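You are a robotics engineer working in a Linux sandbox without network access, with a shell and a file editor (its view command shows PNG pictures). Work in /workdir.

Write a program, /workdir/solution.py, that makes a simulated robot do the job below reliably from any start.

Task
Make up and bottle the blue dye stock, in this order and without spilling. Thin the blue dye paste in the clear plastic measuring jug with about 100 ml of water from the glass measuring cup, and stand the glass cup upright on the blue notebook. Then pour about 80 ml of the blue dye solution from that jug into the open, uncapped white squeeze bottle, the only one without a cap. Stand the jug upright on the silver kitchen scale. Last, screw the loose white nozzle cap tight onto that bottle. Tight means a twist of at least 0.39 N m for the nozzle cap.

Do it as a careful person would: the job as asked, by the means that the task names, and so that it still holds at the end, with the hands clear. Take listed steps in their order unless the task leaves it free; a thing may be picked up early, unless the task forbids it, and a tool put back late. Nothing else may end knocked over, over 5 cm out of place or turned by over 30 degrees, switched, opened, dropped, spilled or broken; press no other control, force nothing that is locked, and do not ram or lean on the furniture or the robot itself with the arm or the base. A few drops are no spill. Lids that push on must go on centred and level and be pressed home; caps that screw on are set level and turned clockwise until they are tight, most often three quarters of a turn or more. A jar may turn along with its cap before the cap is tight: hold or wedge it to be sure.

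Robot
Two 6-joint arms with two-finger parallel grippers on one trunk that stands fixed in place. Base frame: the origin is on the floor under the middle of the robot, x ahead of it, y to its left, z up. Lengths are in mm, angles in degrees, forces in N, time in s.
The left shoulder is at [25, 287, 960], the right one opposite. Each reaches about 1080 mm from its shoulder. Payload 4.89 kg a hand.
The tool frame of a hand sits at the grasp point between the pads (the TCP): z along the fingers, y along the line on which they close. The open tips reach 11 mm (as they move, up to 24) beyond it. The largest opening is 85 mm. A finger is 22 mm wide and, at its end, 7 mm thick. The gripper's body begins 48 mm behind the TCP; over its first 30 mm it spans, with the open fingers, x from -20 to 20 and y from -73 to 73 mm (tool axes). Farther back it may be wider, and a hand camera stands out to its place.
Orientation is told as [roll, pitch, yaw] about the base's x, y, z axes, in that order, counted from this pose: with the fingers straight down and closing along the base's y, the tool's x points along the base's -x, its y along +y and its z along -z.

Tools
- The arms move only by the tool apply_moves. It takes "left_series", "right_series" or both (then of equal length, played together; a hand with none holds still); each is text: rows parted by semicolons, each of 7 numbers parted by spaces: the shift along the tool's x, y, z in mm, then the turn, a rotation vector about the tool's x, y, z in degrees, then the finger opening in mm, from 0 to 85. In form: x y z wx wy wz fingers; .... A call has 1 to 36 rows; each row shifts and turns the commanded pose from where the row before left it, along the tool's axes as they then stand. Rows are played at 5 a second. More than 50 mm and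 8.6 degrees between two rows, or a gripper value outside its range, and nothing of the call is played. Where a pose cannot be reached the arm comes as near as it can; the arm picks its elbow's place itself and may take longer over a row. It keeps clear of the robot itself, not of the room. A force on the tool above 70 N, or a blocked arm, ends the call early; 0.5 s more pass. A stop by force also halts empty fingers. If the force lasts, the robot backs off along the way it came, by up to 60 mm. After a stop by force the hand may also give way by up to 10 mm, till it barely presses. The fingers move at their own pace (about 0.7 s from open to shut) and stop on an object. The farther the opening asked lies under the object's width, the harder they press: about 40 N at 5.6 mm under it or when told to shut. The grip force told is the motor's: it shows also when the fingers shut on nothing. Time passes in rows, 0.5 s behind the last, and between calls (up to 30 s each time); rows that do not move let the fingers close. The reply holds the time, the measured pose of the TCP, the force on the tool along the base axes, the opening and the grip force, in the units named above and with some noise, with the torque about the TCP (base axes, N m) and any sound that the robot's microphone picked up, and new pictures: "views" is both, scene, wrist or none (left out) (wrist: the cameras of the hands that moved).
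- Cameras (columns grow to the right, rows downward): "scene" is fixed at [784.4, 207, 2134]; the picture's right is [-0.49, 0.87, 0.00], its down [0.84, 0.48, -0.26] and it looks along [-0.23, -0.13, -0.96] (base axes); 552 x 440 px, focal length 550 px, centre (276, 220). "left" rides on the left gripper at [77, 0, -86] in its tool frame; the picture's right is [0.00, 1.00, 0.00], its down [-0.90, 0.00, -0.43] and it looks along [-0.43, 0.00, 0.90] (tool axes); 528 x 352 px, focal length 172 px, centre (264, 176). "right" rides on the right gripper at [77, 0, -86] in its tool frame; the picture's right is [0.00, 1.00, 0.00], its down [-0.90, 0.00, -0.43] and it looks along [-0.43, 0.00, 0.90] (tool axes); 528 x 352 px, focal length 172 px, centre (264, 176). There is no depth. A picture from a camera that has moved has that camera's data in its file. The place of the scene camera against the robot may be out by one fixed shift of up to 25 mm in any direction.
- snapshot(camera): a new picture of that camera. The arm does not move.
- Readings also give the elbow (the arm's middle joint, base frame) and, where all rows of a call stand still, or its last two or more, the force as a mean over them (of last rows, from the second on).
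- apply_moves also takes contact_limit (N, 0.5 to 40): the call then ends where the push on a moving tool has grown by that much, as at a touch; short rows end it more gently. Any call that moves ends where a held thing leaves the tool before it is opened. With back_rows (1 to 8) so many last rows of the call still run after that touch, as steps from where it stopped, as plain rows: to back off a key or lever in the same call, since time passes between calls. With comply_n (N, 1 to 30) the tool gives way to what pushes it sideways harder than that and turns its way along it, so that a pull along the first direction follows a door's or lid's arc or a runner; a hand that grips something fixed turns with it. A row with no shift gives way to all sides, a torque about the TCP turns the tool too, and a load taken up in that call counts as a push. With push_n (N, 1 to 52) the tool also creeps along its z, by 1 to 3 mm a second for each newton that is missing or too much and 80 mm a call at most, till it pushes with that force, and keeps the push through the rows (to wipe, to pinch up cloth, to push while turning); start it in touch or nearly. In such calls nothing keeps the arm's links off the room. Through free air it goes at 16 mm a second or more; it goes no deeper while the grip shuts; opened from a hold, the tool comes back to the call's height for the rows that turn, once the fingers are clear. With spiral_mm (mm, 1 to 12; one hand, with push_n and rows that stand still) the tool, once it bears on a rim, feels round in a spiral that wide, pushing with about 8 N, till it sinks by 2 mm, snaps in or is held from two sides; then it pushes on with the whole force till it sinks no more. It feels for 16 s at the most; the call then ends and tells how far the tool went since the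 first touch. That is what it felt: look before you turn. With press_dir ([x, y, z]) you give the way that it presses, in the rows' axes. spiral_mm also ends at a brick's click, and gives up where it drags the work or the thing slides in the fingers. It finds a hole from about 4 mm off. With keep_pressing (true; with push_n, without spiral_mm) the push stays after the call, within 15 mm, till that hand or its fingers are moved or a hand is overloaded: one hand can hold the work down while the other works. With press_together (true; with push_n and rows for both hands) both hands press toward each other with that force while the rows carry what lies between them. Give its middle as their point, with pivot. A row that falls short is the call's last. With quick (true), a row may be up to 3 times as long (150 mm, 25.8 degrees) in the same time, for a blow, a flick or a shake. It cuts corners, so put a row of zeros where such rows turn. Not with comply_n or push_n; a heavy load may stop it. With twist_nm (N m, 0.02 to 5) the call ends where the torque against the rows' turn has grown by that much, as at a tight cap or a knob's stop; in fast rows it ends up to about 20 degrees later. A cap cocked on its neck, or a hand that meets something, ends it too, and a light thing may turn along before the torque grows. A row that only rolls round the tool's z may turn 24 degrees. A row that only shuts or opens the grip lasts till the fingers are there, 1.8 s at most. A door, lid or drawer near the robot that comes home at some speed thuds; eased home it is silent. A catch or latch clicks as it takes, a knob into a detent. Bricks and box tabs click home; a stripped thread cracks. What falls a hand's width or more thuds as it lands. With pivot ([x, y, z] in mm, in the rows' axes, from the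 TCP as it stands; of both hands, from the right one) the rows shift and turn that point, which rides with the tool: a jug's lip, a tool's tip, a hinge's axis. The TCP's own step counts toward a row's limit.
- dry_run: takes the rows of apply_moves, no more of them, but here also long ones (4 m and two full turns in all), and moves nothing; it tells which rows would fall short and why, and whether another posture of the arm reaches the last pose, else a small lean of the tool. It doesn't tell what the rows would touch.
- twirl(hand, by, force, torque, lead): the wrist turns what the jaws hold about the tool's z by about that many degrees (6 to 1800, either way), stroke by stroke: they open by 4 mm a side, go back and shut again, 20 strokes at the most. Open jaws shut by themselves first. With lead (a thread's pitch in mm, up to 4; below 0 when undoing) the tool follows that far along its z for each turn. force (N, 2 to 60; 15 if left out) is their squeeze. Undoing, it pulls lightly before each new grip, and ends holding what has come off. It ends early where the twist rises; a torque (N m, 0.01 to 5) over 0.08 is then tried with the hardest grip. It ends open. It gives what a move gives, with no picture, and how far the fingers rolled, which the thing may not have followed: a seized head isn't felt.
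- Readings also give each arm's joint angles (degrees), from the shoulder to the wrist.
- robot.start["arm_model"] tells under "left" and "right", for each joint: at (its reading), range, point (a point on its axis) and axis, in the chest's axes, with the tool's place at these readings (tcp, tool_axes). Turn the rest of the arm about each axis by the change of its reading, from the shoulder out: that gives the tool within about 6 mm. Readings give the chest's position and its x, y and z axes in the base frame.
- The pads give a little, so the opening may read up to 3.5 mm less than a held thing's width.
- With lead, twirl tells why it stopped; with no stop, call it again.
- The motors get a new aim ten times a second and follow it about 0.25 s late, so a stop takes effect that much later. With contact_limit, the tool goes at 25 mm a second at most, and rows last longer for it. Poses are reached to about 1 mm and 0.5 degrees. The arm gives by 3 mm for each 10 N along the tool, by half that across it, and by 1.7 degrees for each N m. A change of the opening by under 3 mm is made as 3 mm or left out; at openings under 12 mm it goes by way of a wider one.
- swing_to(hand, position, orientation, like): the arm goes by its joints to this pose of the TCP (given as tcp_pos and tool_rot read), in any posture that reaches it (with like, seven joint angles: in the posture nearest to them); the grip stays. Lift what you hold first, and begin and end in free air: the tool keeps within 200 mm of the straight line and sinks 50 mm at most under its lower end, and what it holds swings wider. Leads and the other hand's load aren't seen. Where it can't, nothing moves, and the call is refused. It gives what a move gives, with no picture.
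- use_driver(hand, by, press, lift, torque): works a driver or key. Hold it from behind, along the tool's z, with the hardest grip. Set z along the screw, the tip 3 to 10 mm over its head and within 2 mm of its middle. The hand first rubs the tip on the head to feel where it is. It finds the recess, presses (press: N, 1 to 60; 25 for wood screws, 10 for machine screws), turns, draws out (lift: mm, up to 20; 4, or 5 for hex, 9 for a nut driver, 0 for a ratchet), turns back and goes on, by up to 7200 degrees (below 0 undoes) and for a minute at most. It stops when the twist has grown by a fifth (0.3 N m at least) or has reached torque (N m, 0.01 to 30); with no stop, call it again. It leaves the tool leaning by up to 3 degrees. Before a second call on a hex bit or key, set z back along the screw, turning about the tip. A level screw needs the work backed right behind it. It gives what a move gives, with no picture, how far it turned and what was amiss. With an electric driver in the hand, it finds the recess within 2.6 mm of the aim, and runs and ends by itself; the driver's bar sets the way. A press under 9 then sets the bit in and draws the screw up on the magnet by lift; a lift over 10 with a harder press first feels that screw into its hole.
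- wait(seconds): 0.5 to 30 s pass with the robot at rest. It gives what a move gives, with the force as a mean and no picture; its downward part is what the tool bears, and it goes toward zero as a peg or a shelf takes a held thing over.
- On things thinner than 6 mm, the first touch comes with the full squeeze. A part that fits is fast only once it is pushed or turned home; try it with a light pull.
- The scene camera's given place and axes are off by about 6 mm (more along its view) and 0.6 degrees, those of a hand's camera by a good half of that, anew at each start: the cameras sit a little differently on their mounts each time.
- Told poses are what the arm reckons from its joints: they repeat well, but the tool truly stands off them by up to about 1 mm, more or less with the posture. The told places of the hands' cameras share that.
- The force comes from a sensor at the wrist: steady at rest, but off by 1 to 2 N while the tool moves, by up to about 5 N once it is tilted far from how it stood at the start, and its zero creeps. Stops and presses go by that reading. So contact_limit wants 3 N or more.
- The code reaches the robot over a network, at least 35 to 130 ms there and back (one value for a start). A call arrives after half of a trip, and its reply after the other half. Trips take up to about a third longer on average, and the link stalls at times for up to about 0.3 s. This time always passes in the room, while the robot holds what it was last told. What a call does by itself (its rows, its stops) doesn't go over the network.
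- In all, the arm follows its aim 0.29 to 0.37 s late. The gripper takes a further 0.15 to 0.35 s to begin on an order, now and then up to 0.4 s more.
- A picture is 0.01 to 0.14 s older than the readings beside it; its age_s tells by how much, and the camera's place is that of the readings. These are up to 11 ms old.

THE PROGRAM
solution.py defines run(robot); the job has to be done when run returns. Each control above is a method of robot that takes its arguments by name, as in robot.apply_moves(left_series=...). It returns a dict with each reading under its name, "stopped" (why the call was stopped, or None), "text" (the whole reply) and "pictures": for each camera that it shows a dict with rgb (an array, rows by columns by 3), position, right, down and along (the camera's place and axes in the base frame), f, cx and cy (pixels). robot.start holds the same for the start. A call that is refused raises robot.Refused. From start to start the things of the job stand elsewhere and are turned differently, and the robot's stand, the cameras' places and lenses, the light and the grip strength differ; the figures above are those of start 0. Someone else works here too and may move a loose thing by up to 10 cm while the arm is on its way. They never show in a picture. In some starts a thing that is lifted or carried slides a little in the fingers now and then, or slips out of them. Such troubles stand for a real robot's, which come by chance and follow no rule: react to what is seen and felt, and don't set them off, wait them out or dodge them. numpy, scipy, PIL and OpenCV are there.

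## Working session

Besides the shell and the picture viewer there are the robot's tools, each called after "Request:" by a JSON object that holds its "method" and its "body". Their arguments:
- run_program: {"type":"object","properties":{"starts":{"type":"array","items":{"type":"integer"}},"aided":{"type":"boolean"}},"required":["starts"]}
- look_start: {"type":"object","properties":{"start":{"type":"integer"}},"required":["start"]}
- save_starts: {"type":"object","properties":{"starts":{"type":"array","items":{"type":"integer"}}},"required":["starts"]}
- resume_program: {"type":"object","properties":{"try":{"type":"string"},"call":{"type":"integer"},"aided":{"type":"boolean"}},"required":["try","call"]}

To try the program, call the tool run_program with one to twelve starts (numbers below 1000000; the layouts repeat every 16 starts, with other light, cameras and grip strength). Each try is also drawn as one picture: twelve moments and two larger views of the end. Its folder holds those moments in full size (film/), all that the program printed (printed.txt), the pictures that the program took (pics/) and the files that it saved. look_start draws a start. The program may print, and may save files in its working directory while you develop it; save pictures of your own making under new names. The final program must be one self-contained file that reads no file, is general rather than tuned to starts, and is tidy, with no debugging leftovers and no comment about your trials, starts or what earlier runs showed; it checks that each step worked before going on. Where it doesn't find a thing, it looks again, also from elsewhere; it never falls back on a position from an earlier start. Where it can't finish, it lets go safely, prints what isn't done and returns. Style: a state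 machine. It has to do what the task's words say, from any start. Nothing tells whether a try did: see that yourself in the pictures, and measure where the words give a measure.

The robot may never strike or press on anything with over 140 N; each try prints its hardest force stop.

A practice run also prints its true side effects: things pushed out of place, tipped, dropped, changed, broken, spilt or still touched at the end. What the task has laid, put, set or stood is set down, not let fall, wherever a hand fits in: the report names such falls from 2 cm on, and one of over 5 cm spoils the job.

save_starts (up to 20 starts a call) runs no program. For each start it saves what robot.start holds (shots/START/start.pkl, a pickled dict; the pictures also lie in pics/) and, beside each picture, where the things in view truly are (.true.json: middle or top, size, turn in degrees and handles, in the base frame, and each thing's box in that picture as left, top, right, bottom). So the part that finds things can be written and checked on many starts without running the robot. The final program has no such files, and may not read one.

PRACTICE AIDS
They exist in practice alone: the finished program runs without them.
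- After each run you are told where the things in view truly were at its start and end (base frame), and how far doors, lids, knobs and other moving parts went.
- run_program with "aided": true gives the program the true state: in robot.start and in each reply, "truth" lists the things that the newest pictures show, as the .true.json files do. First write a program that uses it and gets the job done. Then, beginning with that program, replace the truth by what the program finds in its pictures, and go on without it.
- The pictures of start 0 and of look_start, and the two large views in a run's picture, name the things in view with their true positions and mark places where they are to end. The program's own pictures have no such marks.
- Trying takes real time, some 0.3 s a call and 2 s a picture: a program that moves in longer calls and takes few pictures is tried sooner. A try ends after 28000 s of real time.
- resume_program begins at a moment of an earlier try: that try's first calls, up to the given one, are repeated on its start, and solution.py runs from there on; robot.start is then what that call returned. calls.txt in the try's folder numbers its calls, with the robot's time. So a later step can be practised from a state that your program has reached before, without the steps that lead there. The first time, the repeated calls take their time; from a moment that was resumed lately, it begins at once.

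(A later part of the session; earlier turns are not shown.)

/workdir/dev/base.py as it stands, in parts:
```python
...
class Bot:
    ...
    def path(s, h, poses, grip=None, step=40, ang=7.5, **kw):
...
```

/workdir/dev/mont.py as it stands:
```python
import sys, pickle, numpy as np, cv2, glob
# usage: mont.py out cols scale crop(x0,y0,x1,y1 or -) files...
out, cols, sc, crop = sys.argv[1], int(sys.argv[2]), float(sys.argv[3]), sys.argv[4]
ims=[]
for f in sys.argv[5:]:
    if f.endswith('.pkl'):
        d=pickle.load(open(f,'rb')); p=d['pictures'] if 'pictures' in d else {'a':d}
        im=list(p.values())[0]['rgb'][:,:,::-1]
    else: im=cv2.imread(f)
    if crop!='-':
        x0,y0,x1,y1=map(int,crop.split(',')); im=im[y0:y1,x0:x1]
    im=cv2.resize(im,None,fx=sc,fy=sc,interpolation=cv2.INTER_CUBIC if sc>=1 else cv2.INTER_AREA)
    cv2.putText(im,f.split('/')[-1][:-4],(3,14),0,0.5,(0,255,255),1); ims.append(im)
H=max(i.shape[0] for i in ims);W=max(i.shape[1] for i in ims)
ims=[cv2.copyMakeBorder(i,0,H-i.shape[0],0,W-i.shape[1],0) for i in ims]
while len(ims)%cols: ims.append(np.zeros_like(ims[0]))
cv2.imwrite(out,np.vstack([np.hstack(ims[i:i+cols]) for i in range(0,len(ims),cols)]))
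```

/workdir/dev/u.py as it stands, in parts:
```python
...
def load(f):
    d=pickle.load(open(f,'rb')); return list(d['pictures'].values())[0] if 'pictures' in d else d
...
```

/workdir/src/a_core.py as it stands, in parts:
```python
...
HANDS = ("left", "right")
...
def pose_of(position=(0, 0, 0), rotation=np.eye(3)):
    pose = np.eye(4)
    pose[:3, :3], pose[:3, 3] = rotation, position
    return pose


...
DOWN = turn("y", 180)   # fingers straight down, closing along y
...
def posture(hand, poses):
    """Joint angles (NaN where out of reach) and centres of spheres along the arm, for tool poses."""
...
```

```bash
cd /workdir && cat dev/fing.py dev/base.py dev/p3.py dev/p4.py dev/p5.py; ls runs/*; python3 -c "
import json;print(json.dumps(json.load(open('shots/0/pics/000_scene.true.json')))[:3000])" 2>/dev/null || ls shots/0 shots/0/pics
```

```text
import sys; sys.path.insert(0,'dev')
from ba import *
from base import from_rpy
from scipy.ndimage import map_coordinates, gaussian_filter
def edges(m):
    # segments (a, b, point on the dark side) in the tool frame, open fingers
    xn,xf,yi,yo,zt,zb,px,pz,py0,py1,vz=m
    S=[]
    for s in (1,-1):
        S+=[((xn,s*(yi+1),zt),(xn,s*(yo-1),zt),(0,0,-1)),
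            ((xn-3,s*yi,zt),(xf+3,s*yi,zt),(0,s,0)),
            ((xf,s*yi,zt-3),(xf,s*yi,zb+3),(0,s,0)),
            ((px,s*(py0+1),pz),(px,s*(py1-1),pz),(0,0,-1)),
            ((px,s*1.5,pz-vz*(1-1.5/py0)),(px,s*(py0-1),pz-vz/py0),(0,0,-1))]
    X=[];T=[];D=[];I=[]
    for i,(a,b,d) in enumerate(S):
        n=[6,8,16,8,6][i%5]
        for t in np.linspace(0,1,n): X.append(V(*a)*(1-t)+V(*b)*t);T.append(V(*b)-V(*a));D.append(d);I.append(i)
    return np.array(X),np.array(T),np.array(D,float),np.array(I)
def toolcam(p,tcp,R):
    q=dict(p); q.update(position=R.T@(p['position']-tcp),right=R.T@p['right'],down=R.T@p['down'],along=R.T@p['along']); return q
def normals(c,X,T,D):
    uv=proj(c,X); t=proj(c,X+T*0.01)-uv; t/=np.linalg.norm(t,axis=1)[:,None]; n=np.column_stack([t[:,1],-t[:,0]])
    n*=-np.sign(((proj(c,X+D)-uv)*n).sum(1))[:,None]; return uv,n
def find(g,uv,n,r):
    s=np.arange(-r,r+.01,0.25); Q=uv[:,None]+n[:,None]*s[None,:,None]
    f=lambda o: map_coordinates(g,[(Q+n[:,None]*o)[...,1],(Q+n[:,None]*o)[...,0]],order=3,prefilter=False)
    d=f(.5)-f(-.5); k=d.argmax(1).clip(1,len(s)-2); i=np.arange(len(k)); a,b,c=d[i,k-1],d[i,k],d[i,k+1]
    return uv+n*(s[k]+0.25*np.clip(0.5*(a-c)/(a-2*b+c-1e-9),-1,1))[:,None],b
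if __name__=='__main__':
    cal=pickle.load(open('dev/cal.pkl','rb')); ims=[]
    m=V(11,-11,42.6,49.5,11,-26,14,-48,8,18,2)
    C=[]
    for (s,h),x in cal.items():
        for f in sorted(glob.glob(f'runs/003_start{s}/{h}_*.pkl'))[:6]:
            p=load(f); d=pickle.load(open(f'shots/{s}/start.pkl','rb'))
            c=toolcam(d['pictures'][h],V(*d[h+'_tcp_pos']),from_rpy(d[h+'_tool_rot'])); c['rgb']=p['rgb']
            C.append(((s,h),corrected(c,x),c))
    for k,c,c0 in C[::6]:
        im=cv2.resize(c['rgb'][185:330,160:370,::-1],None,fx=3.5,fy=3.5,interpolation=cv2.INTER_CUBIC)
        for u in proj(c,edges(m)[0]): cv2.circle(im,tuple(((u+.5-(160,185))*3.5).astype(int)),1,(0,0,255),-1)
        ims.append(im)
    tile(ims[:4],2,'dev/a.png')
import math, pickle, time
import numpy as np, cv2
from scipy.spatial.transform import Rotation as Rot, Slerp
R0 = np.diag([-1.0, 1.0, -1.0])
def rz(a): return Rot.from_euler('z', a, degrees=True).as_matrix()
def ry(a): return Rot.from_euler('y', a, degrees=True).as_matrix()
def rx(a): return Rot.from_euler('x', a, degrees=True).as_matrix()
def from_rpy(r): return Rot.from_euler('xyz', r, degrees=True).as_matrix() @ R0
def to_rpy(R): return Rot.from_matrix(R @ R0.T).as_euler('xyz', degrees=True)
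def V(*a): return np.array(a, float)
class Bot:
    def __init__(s, robot):
        s.r = robot; s.last = robot.start; s.n = 0
        if 'left_tcp_pos' not in s.last: s.last = robot.wait(seconds=0.5)
        s.grip = {h: min(85, s.last[h + '_grip_width']) for h in ('left', 'right')}
        s.log = []
    def pose(s, h): return np.array(s.last[h + '_tcp_pos']), from_rpy(s.last[h + '_tool_rot'])
    def note(s, r):
        s.last = {**s.last, **r}
        return r
    def path(s, h, poses, grip=None, step=40, ang=7.5, **kw):
        if grip is not None: s.grip[h] = grip
        p, R = s.pose(h); rows = []
        for q, Q in poses:
            q = np.array(q, float)
            rv = Rot.from_matrix(R.T @ Q).as_rotvec()
            n = max(1, math.ceil(max(np.linalg.norm(q - p) / step, np.degrees(np.linalg.norm(rv)) / ang)))
            d = (q - p) / n; dR = Rot.from_rotvec(rv / n).as_matrix()
            for i in range(n):
                rows.append([*(R.T @ d), *np.degrees(rv / n), s.grip[h]]); R = R @ dR
            p = q
        for i in range(0, len(rows), 36):
            r = s.note(s.r.apply_moves(**{h + '_series': '; '.join(' '.join('%.3f' % v for v in row) for row in rows[i:i + 36])}, **kw))
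            if r['stopped']:
                log('STOP', r['stopped'][:90]); break
        e = np.linalg.norm(s.pose(h)[0] - p)
        if e > 3: log('short', h, round(e, 1))
        return r
    def go(s, h, p, R, **kw): return s.path(h, [(p, R)], **kw)
    def snap(s, cam, name=None):
        r = s.note(s.r.snapshot(camera=cam))
        if name: pickle.dump({k: v for k, v in r.items()}, open(name + '.pkl', 'wb'))
        return r['pictures'][cam]
def cam_pose(target, dist, yaw, elev):
    """tool pose whose camera looks at target from dist, heading yaw, looking down by elev (90 = straight down)"""
    R = rz(yaw) @ ry(-(90 - elev) + 25.5) @ R0
    along = R @ V(-0.43, 0, 0.903)
    c = np.array(target, float) - dist * along
    return c - R @ V(77, 0, -86), R
MIR = np.diag([1.0, -1.0, 1.0]); BASE = V(60, 420, 960); UP = V(0, 0, 1)
LIM = np.array([[-170, 170], [-95, 112], [2, 164], [-66, 273], [-170, 170], [-175, 175]], float)
def hd(a): return V(math.cos(math.radians(a)), math.sin(math.radians(a)), 0)
def ik(h, p, R):
    if h == 'right': p, R = MIR @ p, MIR @ R @ MIR
    z, x = R[:, 2], R[:, 0]
    w = p - 242 * z - BASE; rho = math.hypot(w[0], w[1])
    if rho < 140: return None
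    phi = math.atan2(w[1], w[0]) + math.asin(134 / rho)
    u = V(math.cos(phi), math.sin(phi), 0); v = V(-u[1], u[0], 0)
    q5 = math.acos(max(-1, min(1, -z @ v)))
    a = math.atan2(-z @ u, -z[2])
    r, hh = w @ u - 100 * math.cos(a), w[2] + 100 * math.sin(a)
    c = (r * r + hh * hh - 425 ** 2 - 392 ** 2) / (2 * 425 * 392)
    if abs(c) > 1: return None
    q3 = math.acos(c); q2 = math.atan2(r, hh) - math.atan2(392 * math.sin(q3), 425 + 392 * c)
    x0 = math.sin(a) * UP - math.cos(a) * u
    q6 = math.atan2(-x @ np.cross(z, x0), x @ x0)
    return np.degrees([-phi, q2, q3, q2 + q3 - a, q5, q6])
def fk(h, q):
    q1, q2, q3, q4, q5, q6 = np.radians(q)
    u = V(math.cos(q1), -math.sin(q1), 0); v = V(-u[1], u[0], 0); a = q2 + q3 - q4
    el = BASE + 425 * (math.sin(q2) * u + math.cos(q2) * UP)
    w1 = el + 392 * (math.sin(q2 + q3) * u + math.cos(q2 + q3) * UP)
    e = math.cos(a) * u - math.sin(a) * UP
    z = -math.cos(q5) * v - math.sin(q5) * (math.sin(a) * u + math.cos(a) * UP)
    x = -math.cos(q6) * e + math.sin(q6) * np.cross(z, e)
    p, R = w1 - 134 * v + 100 * e + 242 * z, np.column_stack([x, np.cross(z, x), z])
    return (MIR @ p, MIR @ R @ MIR) if h == 'right' else (p, R)
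def jpath(b, h, p, R, **kw):
    q0 = np.array(b.last[h + '_joint angles'])[[0, 1, 3, 4, 5, 6]]; q1 = ik(h, np.array(p, float), R)
    if q1 is None: print('unreachable', h, p, to_rpy(R)); return None
    n = max(1, int(np.abs(q1 - q0).max() / 12))
    return b.path(h, [fk(h, q0 + (q1 - q0) * (i + 1) / n) for i in range(n)], **kw)
LOG = open('log.txt', 'w') if __name__ != 'base' else None
def log(*a):
    print(*[np.round(x, 2) if isinstance(x, (np.ndarray, float)) else x for x in a], file=LOG, flush=True)
def truth(r):
    T = {}
    for t in r['truth']: T.setdefault(t['name'], t)
    return T
def weigh(b, h, s=1.5):
    b.note(b.r.wait(seconds=0.5)); r = b.note(b.r.wait(seconds=s)); return np.array(r[h + '_mean force'])
def grip(b, h, g, n=3):
    b.grip[h] = g
    return b.note(b.r.apply_moves(**{h + '_series': ';'.join([f'0 0 0 0 0 0 {g}'] * n)}))
def tool_of(o, G): return o[0] + o[1] @ G[0], o[1] @ G[1]
def pour_pose(L, lip, psi, th):
    R = rz(psi) @ ry(th); return L - R @ lip, R
def run(robot):
    b = Bot(robot); T = truth(robot.start)
    c = T['glass measuring cup']; cy = c['yaw']; cup = V(*c['centre'][:2], 900) + 13.5 * hd(cy)
    j = T['plastic measuring jug']; jy = j['yaw']; jug = V(*j['centre'][:2], 900) + 17.5 * hd(jy)
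    for h, p in (('left', jug + V(60, 370, 50)), ('right', jug + V(30, -130, 50))):
        jpath(b, h, p + V(0, 0, 200), R0, grip=0); b.go(h, p - V(0, 0, 15), R0)
        f0 = weigh(b, h)
        r = b.go(h, p - V(0, 0, 35), R0, step=1, contact_limit=5); log(h, 'touch', r[h + '_tcp_pos'], weigh(b, h) - f0, r['stopped'], b.last[h + '_tcp_pos'])
        b.go(h, p + V(0, 0, 200), R0); grip(b, h, 85)
    k = 0
    for yaw, elev, tg in ((120, 15, 40), (100, 30, 40), (80, 55, 40), (120, 60, 60)):
        p, R = cam_pose(jug + V(0, 0, 60) - tg * hd(jy), 210, yaw, elev); jpath(b, 'right', p, R); b.snap('right', f'jug{k}'); k += 1
    p, R = cam_pose(jug + V(0, 0, 40), 260, 70, 25); jpath(b, 'right', p, R); b.snap('right', 'pour_a')
    h = 'left'
    G = (V(0, 0, 68), R0)
    o = (cup, rz(cy))
    if ik(h, *tool_of(o, G)) is None or abs(ik(h, *tool_of(o, G))[5]) > 170: log('q6'); G = (G[0], rz(180) @ R0)
    p, R = tool_of(o, G); jpath(b, h, p + V(0, 0, 120), R); b.snap(h, 'pre')
    b.go(h, p + V(0, 0, 35), R); f0 = weigh(b, h)
    r = b.go(h, p, R, contact_limit=6); log('down', r['stopped'], r[h + '_tcp_pos'], p)
    r = grip(b, h, 60); log('grip', r[h + '_grip_width'], r[h + '_finger_force'], r[h + '_wrist_force'])
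    b.go(h, p + V(0, 0, 35), R, step=10); log('weight', weigh(b, h) - f0); b.snap(h, 'held'); log(truth(b.last)['glass measuring cup'])
    b.go(h, p + V(0, 0, 190), R, step=15)
    lip = V(47, 0, 86); psi = 150
    L = jug + V(0, 0, 112 + 100) - 25 * hd(psi)
    b.go(h, *tool_of(pour_pose(L, lip, psi, 10), G), step=15, ang=4); f1 = weigh(b, h); log('w', f1)
    L2 = L - V(0, 0, 60)
    b.go(h, *tool_of(pour_pose(L2, lip, psi, 28), G), step=10, ang=3)
    th0 = 28
    for th in (32, 36, 40, 44, 48, 52, 56, 60, 64):
        L2 = jug + V(0, 0, 112 + 10 + 25 / math.tan(math.radians(th + 8))) - 25 * hd(psi)
        b.go(h, *tool_of(pour_pose(L2, lip, psi, th), G), step=4, ang=1)
        b.snap('right', f'pour_{th}'); t = truth(b.last).get('glass measuring cup')
        f = [np.array(b.note(robot.wait(seconds=1))[h + '_mean force'])[2] for i in range(4)]
        log(th, b.last['clock'], np.array(f), t and (t['tilt'], t['centre']), [l for l in b.last['text'].split('\n') if 'sound' in l])
        if th in (48, 56): b.snap('left', f'own_{th}')
    b.snap('right', 'pour_z')
    b.go(h, *tool_of(pour_pose(L - V(0, 0, 60), lip, psi, 28), G), step=10, ang=4)
    b.go(h, *tool_of(pour_pose(L, lip, psi, 10), G), step=15, ang=4); log('w', weigh(b, h) - f1)
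    b.go(h, p + V(0, 0, 190), R, step=15, ang=4); b.go(h, p + V(0, 0, 35), R, step=15); log('weight', weigh(b, h) - f0)
    r = b.go(h, p - V(0, 0, 5), R, step=3, contact_limit=5); log('set', r['stopped'], r[h + '_tcp_pos'])
    grip(b, h, 85); b.go(h, p + V(0, 0, 150), R); b.snap('right', 'after')
    p, R = cam_pose(jug + V(0, 0, 100), 180, 0, 80); jpath(b, 'right', p, R); b.snap('right', 'after_top')
def run(robot):
    b = Bot(robot); jy = -149; jug = V(565, -61, 900) + 17.5 * hd(jy); bot = V(718, 93, 900); pan = V(648, -360, 918)
    p, R = cam_pose(bot + V(0, 0, 85), 200, -45, 15); jpath(b, 'left', p + V(0, 0, 120), R); b.go('left', p, R)
    h = 'right'; G = (V(-79, 0, 100), rz(180) @ R0); o = (jug, rz(jy))
    p, R = tool_of(o, G); jpath(b, h, p + V(0, 0, 100), R, grip=50)
    r = b.go(h, p, R, contact_limit=6); log('down', r['stopped'], r[h + '_tcp_pos'], p)
    r = grip(b, h, 5); log('grip', r[h + '_grip_width'], r[h + '_finger_force'], r[h + '_wrist_force'])
    b.go(h, p + V(0, 0, 50), R, step=10); log('weight', weigh(b, h)); b.snap(h, 'held'); log(truth(b.last)['plastic measuring jug'])
    def scale(name):
        q, Q = tool_of((pan, rz(jy)), G); b.go(h, q + V(0, 0, 35), Q, step=20, ang=4)
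        r = b.go(h, q - V(0, 0, 5), Q, step=3, contact_limit=4); log('set', r[h + '_tcp_pos'], q); grip(b, h, 50)
        b.note(robot.wait(seconds=2)); b.snap('scene', name); log(truth(b.last)['plastic measuring jug']); b.snap(h, name + 'r')
        b.go(h, q, Q); grip(b, h, 5); b.go(h, q + V(0, 0, 50), Q, step=10)
    scale('scale0')
    lip = V(67.5, 0, 112); psi = -135
    M = bot + V(0, 0, 161)
    b.go(h, *tool_of(pour_pose(V(480, -250, 1120), lip, psi, 0), G), step=20, ang=4)
    b.go(h, *tool_of(pour_pose(V(560, -100, 1130), lip, psi, 35), G), step=15, ang=3)
    b.go(h, *tool_of(pour_pose(M + V(0, 0, 50) - 6 * hd(psi), lip, psi, 45), G), step=15, ang=3)
    L = M + V(0, 0, 12) - 6 * hd(psi)
    b.go(h, *tool_of(pour_pose(L + V(0, 0, 6), lip, psi, 50), G), step=5, ang=2); b.snap('left', 'p50'); log(truth(b.last)['plastic measuring jug'], b.last[h + '_joint angles'])
    for th in range(54, 86, 2):
        b.go(h, *tool_of(pour_pose(L, lip, psi, th), G), step=2, ang=0.4)
        b.snap('left', f'p{th}'); t = truth(b.last).get('plastic measuring jug')
        f = [np.array(b.note(robot.wait(seconds=1))[h + '_mean force'])[2] for i in range(2)]
        log(th, b.last['clock'], np.array(f), t and (t['tilt'], t['centre']))
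        if th == 72: b.snap(h, 'own'); b.snap('scene', 'sc')
        if th == 80: break
    b.go(h, *tool_of(pour_pose(L + V(0, 0, 6), lip, psi, 50), G), step=8, ang=4); b.snap('left', 'pz')
    b.go(h, *tool_of(pour_pose(M + V(0, 0, 50) - 6 * hd(psi), lip, psi, 45), G), step=15, ang=3)
    b.go(h, *tool_of(pour_pose(V(560, -100, 1130), lip, psi, 35), G), step=15, ang=3)
    b.go(h, *tool_of(pour_pose(V(480, -250, 1120), lip, psi, 0), G), step=20, ang=4)
    q, Q = tool_of((pan, rz(jy)), G); b.go(h, q + V(0, 0, 35), Q, step=20, ang=4)
    r = b.go(h, q - V(0, 0, 5), Q, step=3, contact_limit=4); grip(b, h, 50); b.go(h, q + V(0, 0, 100), Q)
    b.snap(h, 'scale1r'); b.snap('scene', 'scale1')
def run(robot):
    b = Bot(robot); jy = -149; jug = V(565, -61, 900) + 17.5 * hd(jy); bot = V(718, 93, 900); pan = V(648, -360, 918)
    p, R = cam_pose(bot + V(0, 0, 95), 250, -55, 12); jpath(b, 'left', p + V(0, 0, 120), R); b.go('left', p, R)
    b.snap('left', 'p00')
    h = 'right'; G = (V(-79, 0, 100), rz(180) @ R0); o = (jug, rz(jy))
    p, R = tool_of(o, G); jpath(b, h, p + V(0, 0, 100), R, grip=50)
    r = b.go(h, p, R, contact_limit=6); r = grip(b, h, 5)
    b.go(h, p + V(0, 0, 80), R, step=10)
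    lip = V(66, 0, 112); psi = -140
    M = bot + V(0, 0, 161)
    b.go(h, *tool_of(pour_pose(V(500, -100, 1170), lip, psi, 43), G), step=15, ang=3)
    b.go(h, *tool_of(pour_pose(M + V(0, 0, 100) - 6 * hd(psi), lip, psi, 46), G), step=15, ang=3)
    L = M + V(0, 0, 8) - 5 * hd(psi)
    b.go(h, *tool_of(pour_pose(L + V(0, 0, 8), lip, psi, 50), G), step=5, ang=2); b.snap('left', 'p50'); log(truth(b.last)['plastic measuring jug'], b.last[h + '_joint angles'])
    for th in range(56, 70, 2):
        b.go(h, *tool_of(pour_pose(L, lip, psi, th), G), step=2, ang=0.3)
        b.snap('left', f'p{th}'); b.note(robot.wait(seconds=3)); b.snap('left', f'q{th}')
    b.go(h, *tool_of(pour_pose(L + V(0, 0, 8), lip, psi, 50), G), step=8, ang=4); b.snap('left', 'pz')
    b.go(h, *tool_of(pour_pose(M + V(0, 0, 100) - 6 * hd(psi), lip, psi, 46), G), step=15, ang=3)
    b.go(h, *tool_of(pour_pose(V(500, -100, 1170), lip, psi, 43), G), step=15, ang=3)
    b.go(h, *tool_of(pour_pose(V(480, -250, 1120), lip, psi, 0), G), step=20, ang=4)
    q, Q = tool_of((pan, rz(jy)), G); b.go(h, q + V(0, 0, 35), Q, step=20, ang=4)
    r = b.go(h, q - V(0, 0, 5), Q, step=3, contact_limit=4); grip(b, h, 50); b.go(h, q + V(0, 0, 150), Q)
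    b.snap('scene', 'scale1')
    # cap
    p, R = b.pose('left'); b.go('left', p + V(-30, 30, 150), R)
    cap = V(790, 130, 900); R = rz(-60) @ R0
    jpath(b, 'left', V(720, 250, 1100), R, grip=55); b.go('left', cap + V(0, 30, 120), R); b.go('left', cap + V(0, 0, 70), R); b.snap('left', 'cap0')
    r = b.go('left', cap + V(0, 0, 23.5), R, contact_limit=5); r = grip(b, 'left', 30); log('cap grip', r['left_grip_width'], r['left_finger_force'], r['left_tcp_pos'], r['left_wrist_force'])
    b.go('left', cap + V(0, 0, 70), R); b.snap('left', 'cap1'); log([t for t in b.last['truth'] if t['name'] == 'nozzle cap'][:3])
    b.go('left', V(740, 220, 1000), R); b.go('left', V(720, 220, 1115), R)
    Q = rz(45) @ ry(-55) @ R0; q = bot + V(0, 0, 75)
    jpath(b, h, q - 100 * Q[:, 2] + V(0, 0, 80), Q, grip=85); b.go(h, q - 100 * Q[:, 2], Q); b.go(h, q + 5 * Q[:, 2], Q, contact_limit=4)
    r = grip(b, h, 40); log('bottle grip', r['right_grip_width'], r['right_finger_force'], r['right_wrist_force']); b.snap(h, 'hold'); log(truth(b.last)['squeeze bottle'])
    b.go('left', M + V(0, 0, 50), R); b.snap('left', 'cap2'); b.snap(h, 'hold2')
    r = b.go('left', M + V(0, 0, 10), R, step=2, contact_limit=4); log('seat', r['left_tcp_pos'], r['left_wrist_force']); b.snap('left', 'cap3'); log([t for t in b.last['truth'] if t['name'] == 'nozzle cap'][:3])
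    for i in range(2):
        r = b.note(robot.twirl(hand='left', by=720, force=15, torque=0.5, lead=3.2)); log(r['text'][:400].replace('\n', '|'), {k: v for k, v in r.items() if not k.startswith(('left', 'right', 'text', 'truth', 'chest'))}, r['left_tcp_pos'], r['left_tool_rot'], r['text'][-300:])
        b.snap('left', f'cap4{i}'); log([t for t in b.last['truth'] if t['name'] == 'nozzle cap'][:3], truth(b.last).get('squeeze bottle'))
    p, R = b.pose('left'); b.grip['left'] = 60; b.go('left', p + V(0, 0, 50), R); b.go('left', V(600, 250, 1200), R)
    grip(b, h, 85); b.go(h, q - 100 * Q[:, 2], Q); b.snap(h, 'end')
runs/002_start0:
bot_45.pkl
bot_top.pkl
calls.txt
cap_45.pkl
cap_top.pkl
cup_45.pkl
cup_45b.pkl
cup_side.pkl
cup_top.pkl
film
film.png
jug_45.pkl
jug_side.pkl
jug_top.pkl
pics
printed.txt
solution.py

runs/003_start0:
calls.txt
film
film.png
gleft_0.pkl
gleft_40.pkl
gleft_85.pkl
gright_0.pkl
gright_40.pkl
gright_85.pkl
left_00.pkl
left_01.pkl
left_02.pkl
left_03.pkl
left_04.pkl
left_05.pkl
left_06.pkl
left_07.pkl
left_08.pkl
left_09.pkl
left_10.pkl
pics
printed.txt
right_00.pkl
right_01.pkl
right_02.pkl
right_03.pkl
right_04.pkl
right_05.pkl
right_06.pkl
right_07.pkl
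right_08.pkl
right_09.pkl
right_10.pkl
solution.py

runs/003_start1:
calls.txt
film
film.png
gleft_0.pkl
gleft_40.pkl
gleft_85.pkl
gright_0.pkl
gright_40.pkl
gright_85.pkl
left_00.pkl
left_01.pkl
left_02.pkl
left_03.pkl
left_04.pkl
left_05.pkl
left_06.pkl
left_07.pkl
left_08.pkl
left_09.pkl
left_10.pkl
pics
printed.txt
right_00.pkl
right_01.pkl
right_02.pkl
right_03.pkl
right_04.pkl
right_05.pkl
right_06.pkl
right_07.pkl
right_08.pkl
right_09.pkl
right_10.pkl
solution.py

runs/003_start2:
calls.txt
film
film.png
gleft_0.pkl
gleft_40.pkl
gleft_85.pkl
gright_0.pkl
gright_40.pkl
gright_85.pkl
left_00.pkl
left_01.pkl
left_02.pkl
left_03.pkl
left_04.pkl
left_05.pkl
left_06.pkl
left_07.pkl
left_08.pkl
left_09.pkl
left_10.pkl
pics
printed.txt
right_00.pkl
right_01.pkl
right_02.pkl
right_03.pkl
right_04.pkl
right_05.pkl
right_06.pkl
right_07.pkl
right_08.pkl
right_09.pkl
right_10.pkl
solution.py

runs/004_start0:
after.pkl
after_top.pkl
calls.txt
film
film.png
held.pkl
jug0.pkl
jug1.pkl
jug2.pkl
jug3.pkl
log.txt
own_48.pkl
own_56.pkl
pics
pour_32.pkl
pour_36.pkl
pour_40.pkl
pour_44.pkl
pour_48.pkl
pour_52.pkl
pour_56.pkl
pour_60.pkl
pour_64.pkl
pour_a.pkl
pour_z.pkl
pre.pkl
printed.txt
solution.py

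runs/005_start0:
calls.txt
film
film.png
held.pkl
log.txt
own.pkl
p50.pkl
p54.pkl
p56.pkl
p58.pkl
p60.pkl
p62.pkl
p64.pkl
p66.pkl
p68.pkl
p70.pkl
p72.pkl
p74.pkl
p76.pkl
p78.pkl
p80.pkl
pics
printed.txt
pz.pkl
sc.pkl
scale0.pkl
scale0r.pkl
scale1.pkl
scale1r.pkl
solution.py

runs/006_start0:
calls.txt
cap0.pkl
cap1.pkl
cap2.pkl
cap3.pkl
cap40.pkl
cap41.pkl
end.pkl
film
film.png
hold.pkl
hold2.pkl
log.txt
p00.pkl
p50.pkl
p56.pkl
p58.pkl
p60.pkl
p62.pkl
p64.pkl
p66.pkl
p68.pkl
pics
printed.txt
pz.pkl
q56.pkl
q58.pkl
q60.pkl
q62.pkl
q64.pkl
q66.pkl
q68.pkl
scale1.pkl
solution.py
{"time_s": 0.0, "things": [{"name": "glass measuring cup", "centre": [675.0, 285.0, 943.0], "size": [106.0, 79.0, 86.0], "yaw": -177.0, "tilt": 0, "foot_top_z": [900.0, 986.0], "box": [319, 315, 359, 366]}, {"name": "plastic measuring jug", "centre": [565.0, -61.0, 956.0], "size": [146.0, 111.0, 112.0], "yaw": -149.0, "tilt": 0, "foot_top_z": [900.0, 1012.0], "box": [192, 174, 246, 252]}, {"name": "notebook", "centre": [606.0, 467.0, 906.0], "size": [155.0, 210.0, 13.0], "yaw": 51.0, "tilt": 0, "foot_top_z": [900.0, 913.0], "box": [364, 310, 481, 413]}, {"name": "squeeze bottle", "centre": [718.0, 93.0, 981.0], "size": [51.0, 51.0, 162.0], "yaw": -86.0, "tilt": 0, "foot_top_z": [900.0, 1061.0], "box": [230, 297, 258, 328]}, {"name": "kitchen scale pan", "top": [648.0, -360.0, 918.0], "size": [146.0, 140.0], "yaw": -90.0}]}
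```

View /workdir/start0/pics/000_scene.png

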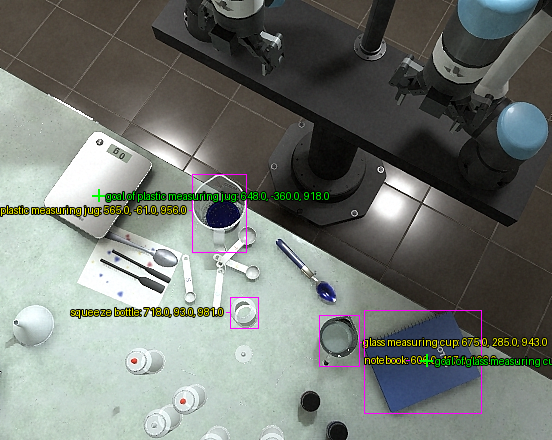

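```bash
cd /workdir && python3 dev/mont.py dev/a.png 3 1 - runs/002_start0/{bot_45,bot_top,cap_45,cap_top,cup_45,cup_top,jug_45,jug_top}.pkl runs/004_start0/{pre,held,pour_48,after_top}.pkl && python3 - <<'E'
import pickle
d=pickle.load(open('runs/006_start0/cap0.pkl','rb'))
for t in d['truth']: print(t)
print(d['text'])
d=pickle.load(open('shots/0/start.pkl','rb')); print(d.keys())
E
cat runs/006_start0/printed.txt | head -30
```

```text
{'name': 'glass measuring cup', 'centre': [681.0, 286.0, 943.0], 'size': [106.0, 79.0, 86.0], 'yaw': -177.0, 'tilt': 0, 'foot_top_z': [900.0, 986.0]}
{'name': 'plastic measuring jug', 'centre': [664.0, -350.0, 974.0], 'size': [146.0, 111.0, 112.0], 'yaw': -150.0, 'tilt': 0, 'foot_top_z': [918.0, 1030.0]}
{'name': 'notebook', 'centre': [606.0, 467.0, 906.0], 'size': [155.0, 210.0, 13.0], 'yaw': 51.0, 'tilt': 0, 'foot_top_z': [900.0, 913.0]}
{'name': 'squeeze bottle', 'centre': [713.0, 89.0, 982.0], 'size': [51.0, 51.0, 162.0], 'yaw': -86.0, 'tilt': 4, 'foot_top_z': [899.0, 1065.0]}
{'name': 'kitchen scale pan', 'top': [648.0, -360.0, 918.0], 'size': [146.0, 140.0], 'yaw': -90.0}
{'name': 'nozzle cap', 'centre': [790.0, 130.0, 917.0], 'size': [38.0, 38.0, 34.0], 'yaw': -90.0, 'tilt': 0, 'foot_top_z': [900.0, 934.0]}
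{'name': 'squeeze bottle', 'centre': [917.0, 86.0, 981.0], 'size': [51.0, 51.0, 162.0], 'yaw': 51.0, 'tilt': 0, 'foot_top_z': [900.0, 1061.0]}
{'name': 'nozzle cap', 'centre': [917.0, 86.0, 1068.0], 'size': [38.0, 38.0, 34.0], 'yaw': 51.0, 'tilt': 0, 'foot_top_z': [1051.0, 1085.0]}
{'name': 'eighth-teaspoon measure', 'centre': [703.0, 10.0, 903.0], 'moves': 'turns', 'axis': [0.01, -0.01, 1.0], 'pivot': [662.0, -9.0, 903.0], 'now': -0.0, 'shut_open': [-70.0, 70.0]}
{'name': 'dye jar lid', 'centre': [802.0, 300.0, 951.0], 'size': [37.0, 36.0, 14.0], 'yaw': -34.0, 'tilt': 0, 'foot_top_z': [944.0, 958.0]}
{'name': 'dye jar', 'centre': [802.0, 300.0, 927.0], 'size': [41.0, 41.0, 55.0], 'yaw': -34.0, 'tilt': 0, 'foot_top_z': [900.0, 955.0]}
{'name': 'squeeze bottle', 'centre': [964.0, 171.0, 981.0], 'size': [51.0, 51.0, 162.0], 'yaw': 4.0, 'tilt': 0, 'foot_top_z': [900.0, 1061.0]}
{'name': 'squeeze bottle', 'centre': [907.0, 269.0, 981.0], 'size': [51.0, 51.0, 162.0], 'yaw': -90.0, 'tilt': 0, 'foot_top_z': [900.0, 1061.0]}
{'name': 'squeeze bottle', 'centre': [902.0, -31.0, 981.0], 'size': [51.0, 51.0, 162.0], 'yaw': -168.0, 'tilt': 0, 'foot_top_z': [900.0, 1061.0]}
{'name': 'squeeze bottle', 'centre': [978.0, 62.0, 981.0], 'size': [51.0, 51.0, 162.0], 'yaw': 98.0, 'tilt': 0, 'foot_top_z': [900.0, 1061.0]}
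{'name': 'teaspoon measure', 'centre': [632.0, 15.0, 902.0], 'size': [114.0, 32.0, 11.0], 'yaw': 97.0, 'tilt': 6, 'foot_top_z': [891.0, 914.0]}
taken
dict_keys(['stopped', 'text', 'clock', 'left_tcp_pos', 'left_tool_rot', 'left_wrist_force', 'left_wrist_torque', 'left_grip_width', 'left_finger_force', 'left_joint angles', 'left_elbow', 'right_tcp_pos', 'right_tool_rot', 'right_wrist_force', 'right_wrist_torque', 'right_grip_width', 'right_finger_force', 'right_joint angles', 'right_elbow', 'chest position', 'chest axes', 'pictures', 'arm_model'])
```

View /workdir/dev/a.png

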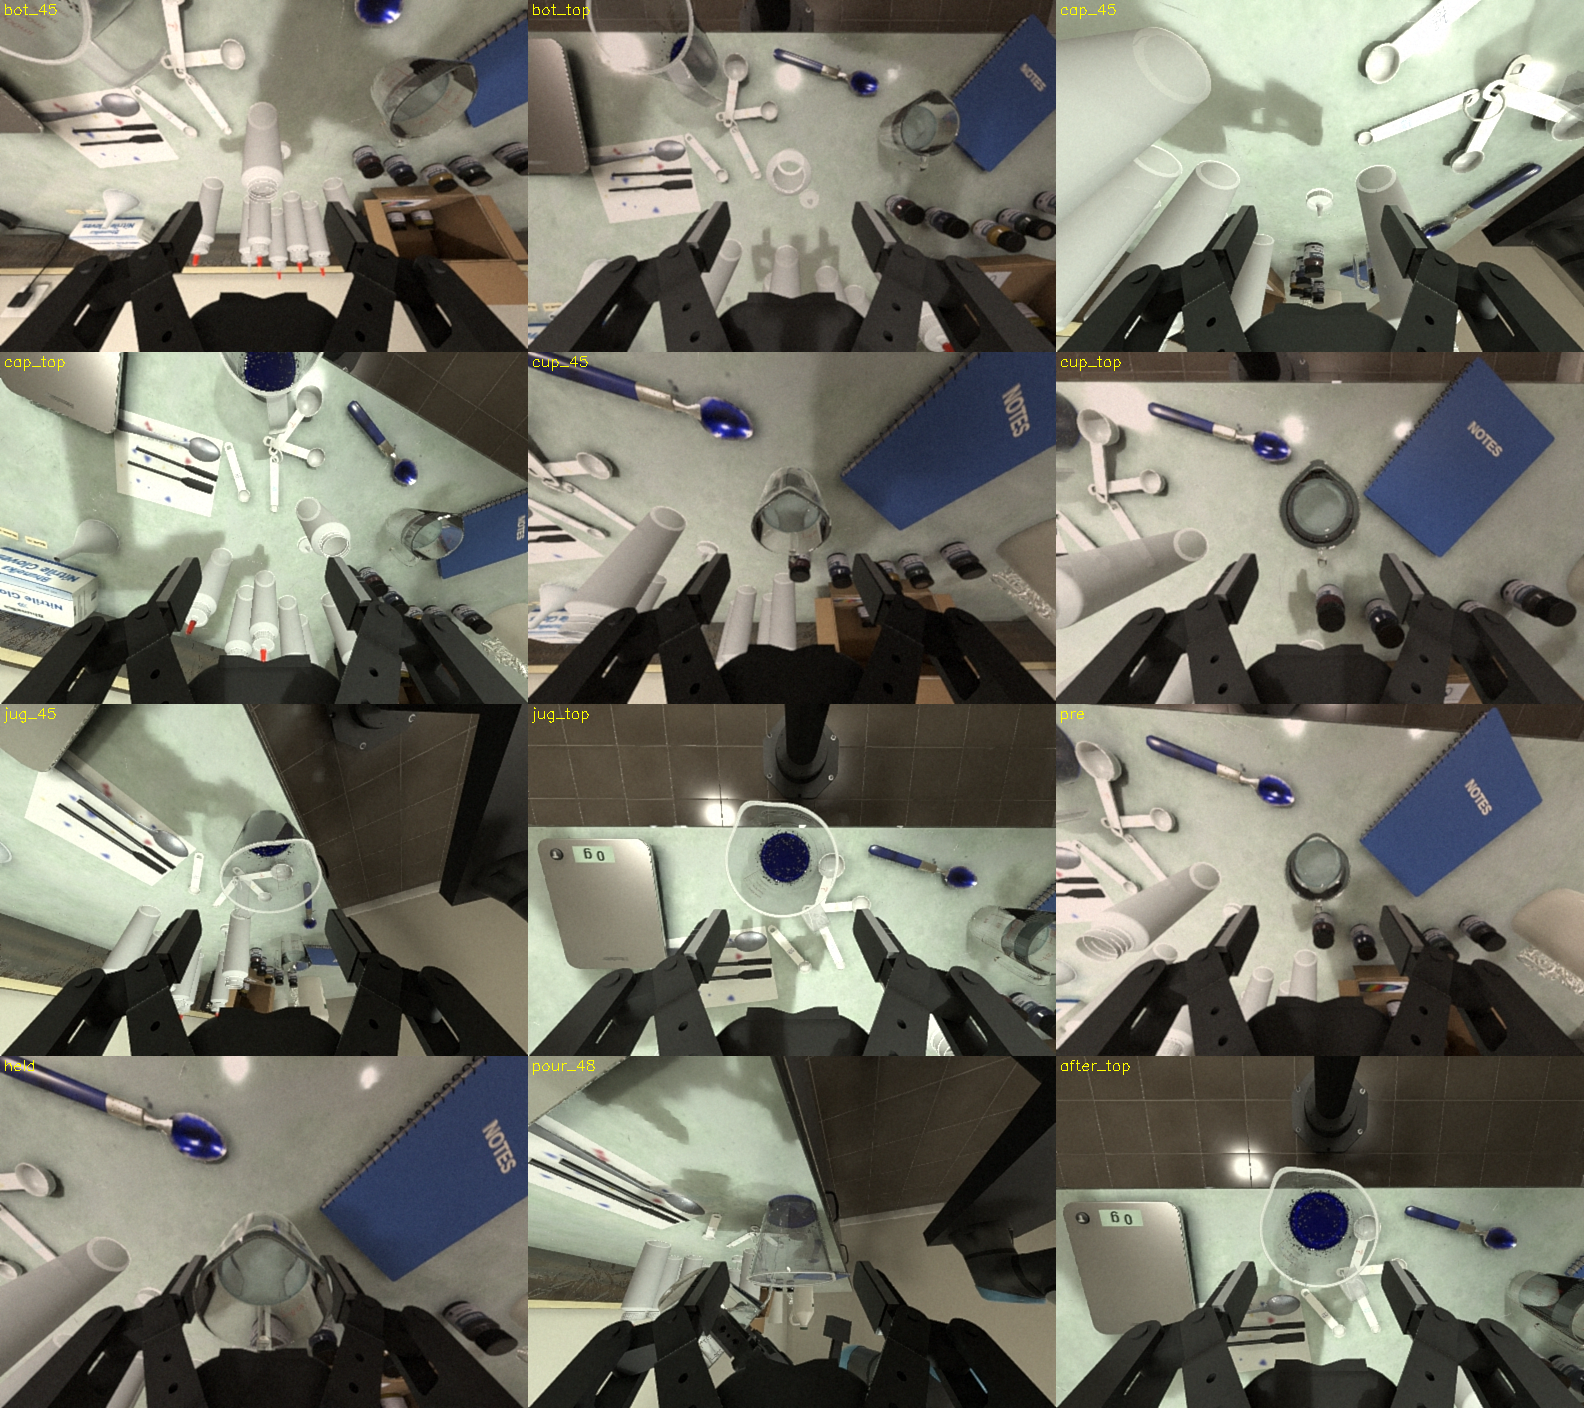

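```bash
cd /workdir && python3 - <<'E'
import pickle,sys,numpy as np
sys.path.insert(0,'src')
from a_core import *
np.set_printoptions(precision=2,suppress=True,linewidth=170)
for s in range(16):
    d=pickle.load(open(f'shots/{s}/start.pkl','rb'))
    o=[]
    for h in HANDS:
        p=d['pictures'][h]
        T=pose_of(d[h+'_tcp_pos'],Rotation.from_euler('xyz',d[h+'_tool_rot'],degrees=True).as_matrix())@DOWN
        C=pose_of(p['position'],np.column_stack([p['right'],p['down'],p['along']]))
        M=inv(T)@C
        o+=[M[:3,3],M[:3,2],round(p['f'],1),p['rgb'].shape[:2]]
        j=posture(h,T[None])[0][0]-np.delete(d[h+'_joint angles'],2)
        o+=[np.abs(j).max().round(1)]
    p=d['pictures']['scene']
    print(s,*o,np.array(p['position']).round(),round(p['f']),p['rgb'].shape[:2])
E
cat runs/004_start0/log.txt | cut -c1-200; cat runs/006_start0/log.txt | cut -c1-260 | head -12
```

```text
0 [ 77.15  -0.1  -88.33] [-0.43  0.    0.9 ] 172.2 (352, 528) 0.1 [ 77.1  -0.1 -85.5] [-0.43  0.    0.9 ] 172.2 (352, 528) 0.1 [ 784.  207. 2134.] 550 (440, 552)
1 [ 76.9  -0.2 -88.3] [-0.43 -0.    0.9 ] 172.2 (352, 528) 0.0 [ 76.7   -0.37 -85.5 ] [-0.43 -0.    0.9 ] 172.2 (352, 528) 0.1 [ 948.  201. 2083.] 513 (440, 552)
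2 [ 76.7  -0.4 -88. ] [-0.43 -0.    0.9 ] 172.2 (352, 528) 0.1 [ 77.1    0.02 -85.53] [-0.43 -0.    0.9 ] 172.2 (352, 528) 0.1 [ 736.  254. 2105.] 548 (440, 552)
3 [ 76.55  -0.13 -87.37] [-0.43  0.    0.9 ] 172.2 (352, 528) 0.1 [ 76.75  -0.07 -85.93] [-0.43  0.    0.9 ] 172.2 (352, 528) 0.1 [ 570.  124. 2153.] 479 (440, 552)
4 [ 76.8   0.3 -88. ] [-0.43  0.    0.9 ] 172.2 (352, 528) 0.1 [ 76.85   0.33 -85.67] [-0.43  0.    0.9 ] 172.2 (352, 528) 0.1 [ 861.  204. 2101.] 512 (440, 552)
5 [ 77.3    0.55 -87.9 ] [-0.43 -0.    0.9 ] 172.2 (352, 528) 0.0 [ 77.1    0.35 -85.5 ] [-0.43 -0.    0.9 ] 172.2 (352, 528) 0.1 [ 773.   48. 2150.] 510 (440, 552)
6 [ 77.2   0.2 -87.6] [-0.43  0.    0.9 ] 172.2 (352, 528) 0.1 [ 76.8    0.22 -86.1 ] [-0.43  0.    0.9 ] 172.2 (352, 528) 0.1 [ 828.  107. 2136.] 557 (440, 552)
7 [ 76.7  -0.5 -88.1] [-0.43  0.    0.9 ] 172.2 (352, 528) 0.0 [ 76.5  -0.6 -85.8] [-0.43  0.    0.9 ] 172.2 (352, 528) 0.1 [ 663.  191. 2119.] 504 (440, 552)
8 [ 76.5  -0.2 -88.2] [-0.43  0.    0.9 ] 172.2 (352, 528) 0.1 [ 76.7  -0.2 -85.9] [-0.43  0.    0.9 ] 172.2 (352, 528) 0.0 [ 660.  134. 2180.] 533 (440, 552)
9 [ 76.9   0.6 -87.3] [-0.43 -0.    0.9 ] 172.2 (352, 528) 0.1 [ 76.85   0.5  -85.77] [-0.43 -0.    0.9 ] 172.2 (352, 528) 0.0 [ 843.  -51. 2152.] 492 (440, 552)
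10 [ 77.     0.43 -88.1 ] [-0.43  0.    0.9 ] 172.2 (352, 528) 0.0 [ 76.9   0.5 -85.5] [-0.43  0.    0.9 ] 172.2 (352, 528) 0.1 [ 705.   96. 2200.] 537 (440, 552)
11 [ 76.75   0.37 -87.67] [-0.43  0.    0.9 ] 172.2 (352, 528) 0.0 [ 77.    -0.03 -85.3 ] [-0.43  0.    0.9 ] 172.2 (352, 528) 0.1 [ 791.  -22. 2174.] 474 (440, 552)
12 [ 76.6  -0.2 -88. ] [-0.43 -0.    0.9 ] 172.2 (352, 528) 0.1 [ 76.6   -0.15 -85.63] [-0.43 -0.    0.9 ] 172.2 (352, 528) 0.1 [ 717.  -56. 2129.] 420 (440, 552)
13 [ 76.75  -0.31 -87.63] [-0.43 -0.    0.9 ] 172.2 (352, 528) 0.0 [ 77.2   0.3 -86. ] [-0.43 -0.    0.9 ] 172.2 (352, 528) 0.1 [ 890.   68. 2144.] 514 (440, 552)
14 [ 76.55  -0.11 -88.23] [-0.43  0.    0.9 ] 172.2 (352, 528) 0.1 [ 76.6  -0.1 -85.5] [-0.43  0.    0.9 ] 172.2 (352, 528) 0.0 [ 777.    8. 2157.] 550 (440, 552)
15 [ 76.6   0.4 -87.9] [-0.43 -0.    0.9 ] 172.2 (352, 528) 0.0 [ 76.55   0.42 -85.73] [-0.43  0.    0.9 ] 172.2 (352, 528) 0.1 [ 674.   12. 2154.] 547 (440, 552)
left touch [610.2, 299.4, 924.6] [-0.02 -0.17 -0.22] stopped in row 10 (left hand): the force on the tool changed by as much as was asked; the commanded pose now lies on the row's line, as far along a
right touch [580.6, -199.6, 924.1] [ 0.84 -0.05  0.12] stopped in row 15 (right hand): the force on the tool changed by as much as was asked; the commanded pose now lies on the row's line, as far alon
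q6
down None [661.9, 284.6, 968.4] [661.52 284.29 968.  ]
grip 78.5 40.1 [0.3, 0.4, 0.4]
weight [ 0.3  -0.39 -4.91]
{'name': 'glass measuring cup', 'centre': [682.0, 286.0, 977.0], 'size': [106.0, 79.0, 86.0], 'yaw': -176.0, 'tilt': 1, 'foot_top_z': [933.0, 1020.0]}
w [ 0.41 -0.41 -4.51]
32 94.8 [-4.21 -4.21 -4.26 -4.22] (32, [641.0, -123.0, 1050.0]) []
36 102.7 [-4.39 -4.4  -4.42 -4.42] (36, [641.0, -121.0, 1051.0]) []
40 110.8 [-4.48 -4.45 -4.42 -4.37] (40, [641.0, -121.0, 1053.0]) []
44 118.7 [-4.61 -4.55 -4.5  -4.48] (44, [639.0, -122.0, 1056.0]) []
48 126.5 [-3.83 -3.79 -3.74 -3.74] (48, [639.0, -120.0, 1059.0]) []
52 134.7 [-3.29 -3.26 -3.22 -3.25] (51, [637.0, -120.0, 1062.0]) []
56 142.7 [-3.48 -3.46 -3.45 -3.48] (56, [635.0, -118.0, 1064.0]) []
60 150.7 [-3.05 -3.   -3.02 -2.99] (59, [634.0, -117.0, 1067.0]) []
64 158.8 [-2.68 -2.64 -2.62 -2.62] (63, [631.0, -116.0, 1071.0]) []
w [ 0.02 -0.11  0.6 ]
weight [ 0.08 -0.44 -3.43]
set stopped in row 14 (left hand): the force on the tool changed by as much as was asked; the commanded pose now lies on the row's line, as far along as the tool got [661.9, 283.8, 969.3]
{'name': 'plastic measuring jug', 'centre': [796.0, 158.0, 1107.0], 'size': [146.0, 111.0, 112.0], 'yaw': -140.0, 'tilt': 50, 'foot_top_z': [1014.0, 1199.0]} [27.6, 42.5, 0.0, 49.4, 141.3, 80.7, -8.4]
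STOP stopped in row 14 (right hand): the force on the tool changed by as much as was asked; the
short right 4.9
cap grip 37.7 38.7 [789.5, 129.6, 923.7] [0.2, 0.2, 2.7]
[{'name': 'nozzle cap', 'centre': [790.0, 130.0, 962.0], 'size': [38.0, 38.0, 34.0], 'yaw': -90.0, 'tilt': 0, 'foot_top_z': [945.0, 980.0]}, {'name': 'nozzle cap', 'centre': [917.0, 86.0, 1068.0], 'size': [38.0, 38.0, 34.0], 'yaw': 51.0, 'tilt': 0, 'foot_top_z
bottle grip 49.7 32.4 [-0.4, 0.6, 2.5]
{'name': 'squeeze bottle', 'centre': [715.0, 91.0, 981.0], 'size': [51.0, 51.0, 162.0], 'yaw': -85.0, 'tilt': 1, 'foot_top_z': [900.0, 1062.0]}
STOP stopped in row 15 (left hand): the force on the tool changed by as much as was asked; the 
short left 14.8
seat [718.2, 92.8, 1085.8] [-0.4, 0.3, 0.3]
[{'name': 'nozzle cap', 'centre': [718.0, 93.0, 1079.0], 'size': [38.0, 38.0, 34.0], 'yaw': -90.0, 'tilt': 0, 'foot_top_z': [1062.0, 1096.0]}, {'name': 'nozzle cap', 'centre': [917.0, 86.0, 1068.0], 'size': [38.0, 38.0, 34.0], 'yaw': 51.0, 'tilt': 0, 'foot_top
clock: 378.8|left_tcp_pos: [719.5, 93.5, 1082.5]|left_tool_rot: [0.2, 0.4, -163.6]|left_wrist_force: [-0.9, 0.1, -0.1]|left_mean force: [-0.26, -0.39, -0.24]|left_wrist_torque: [-0.01, -0.14, -0.01]|left_grip_width: 84.5|left_finger_force: 0.0|left_joint angle
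```

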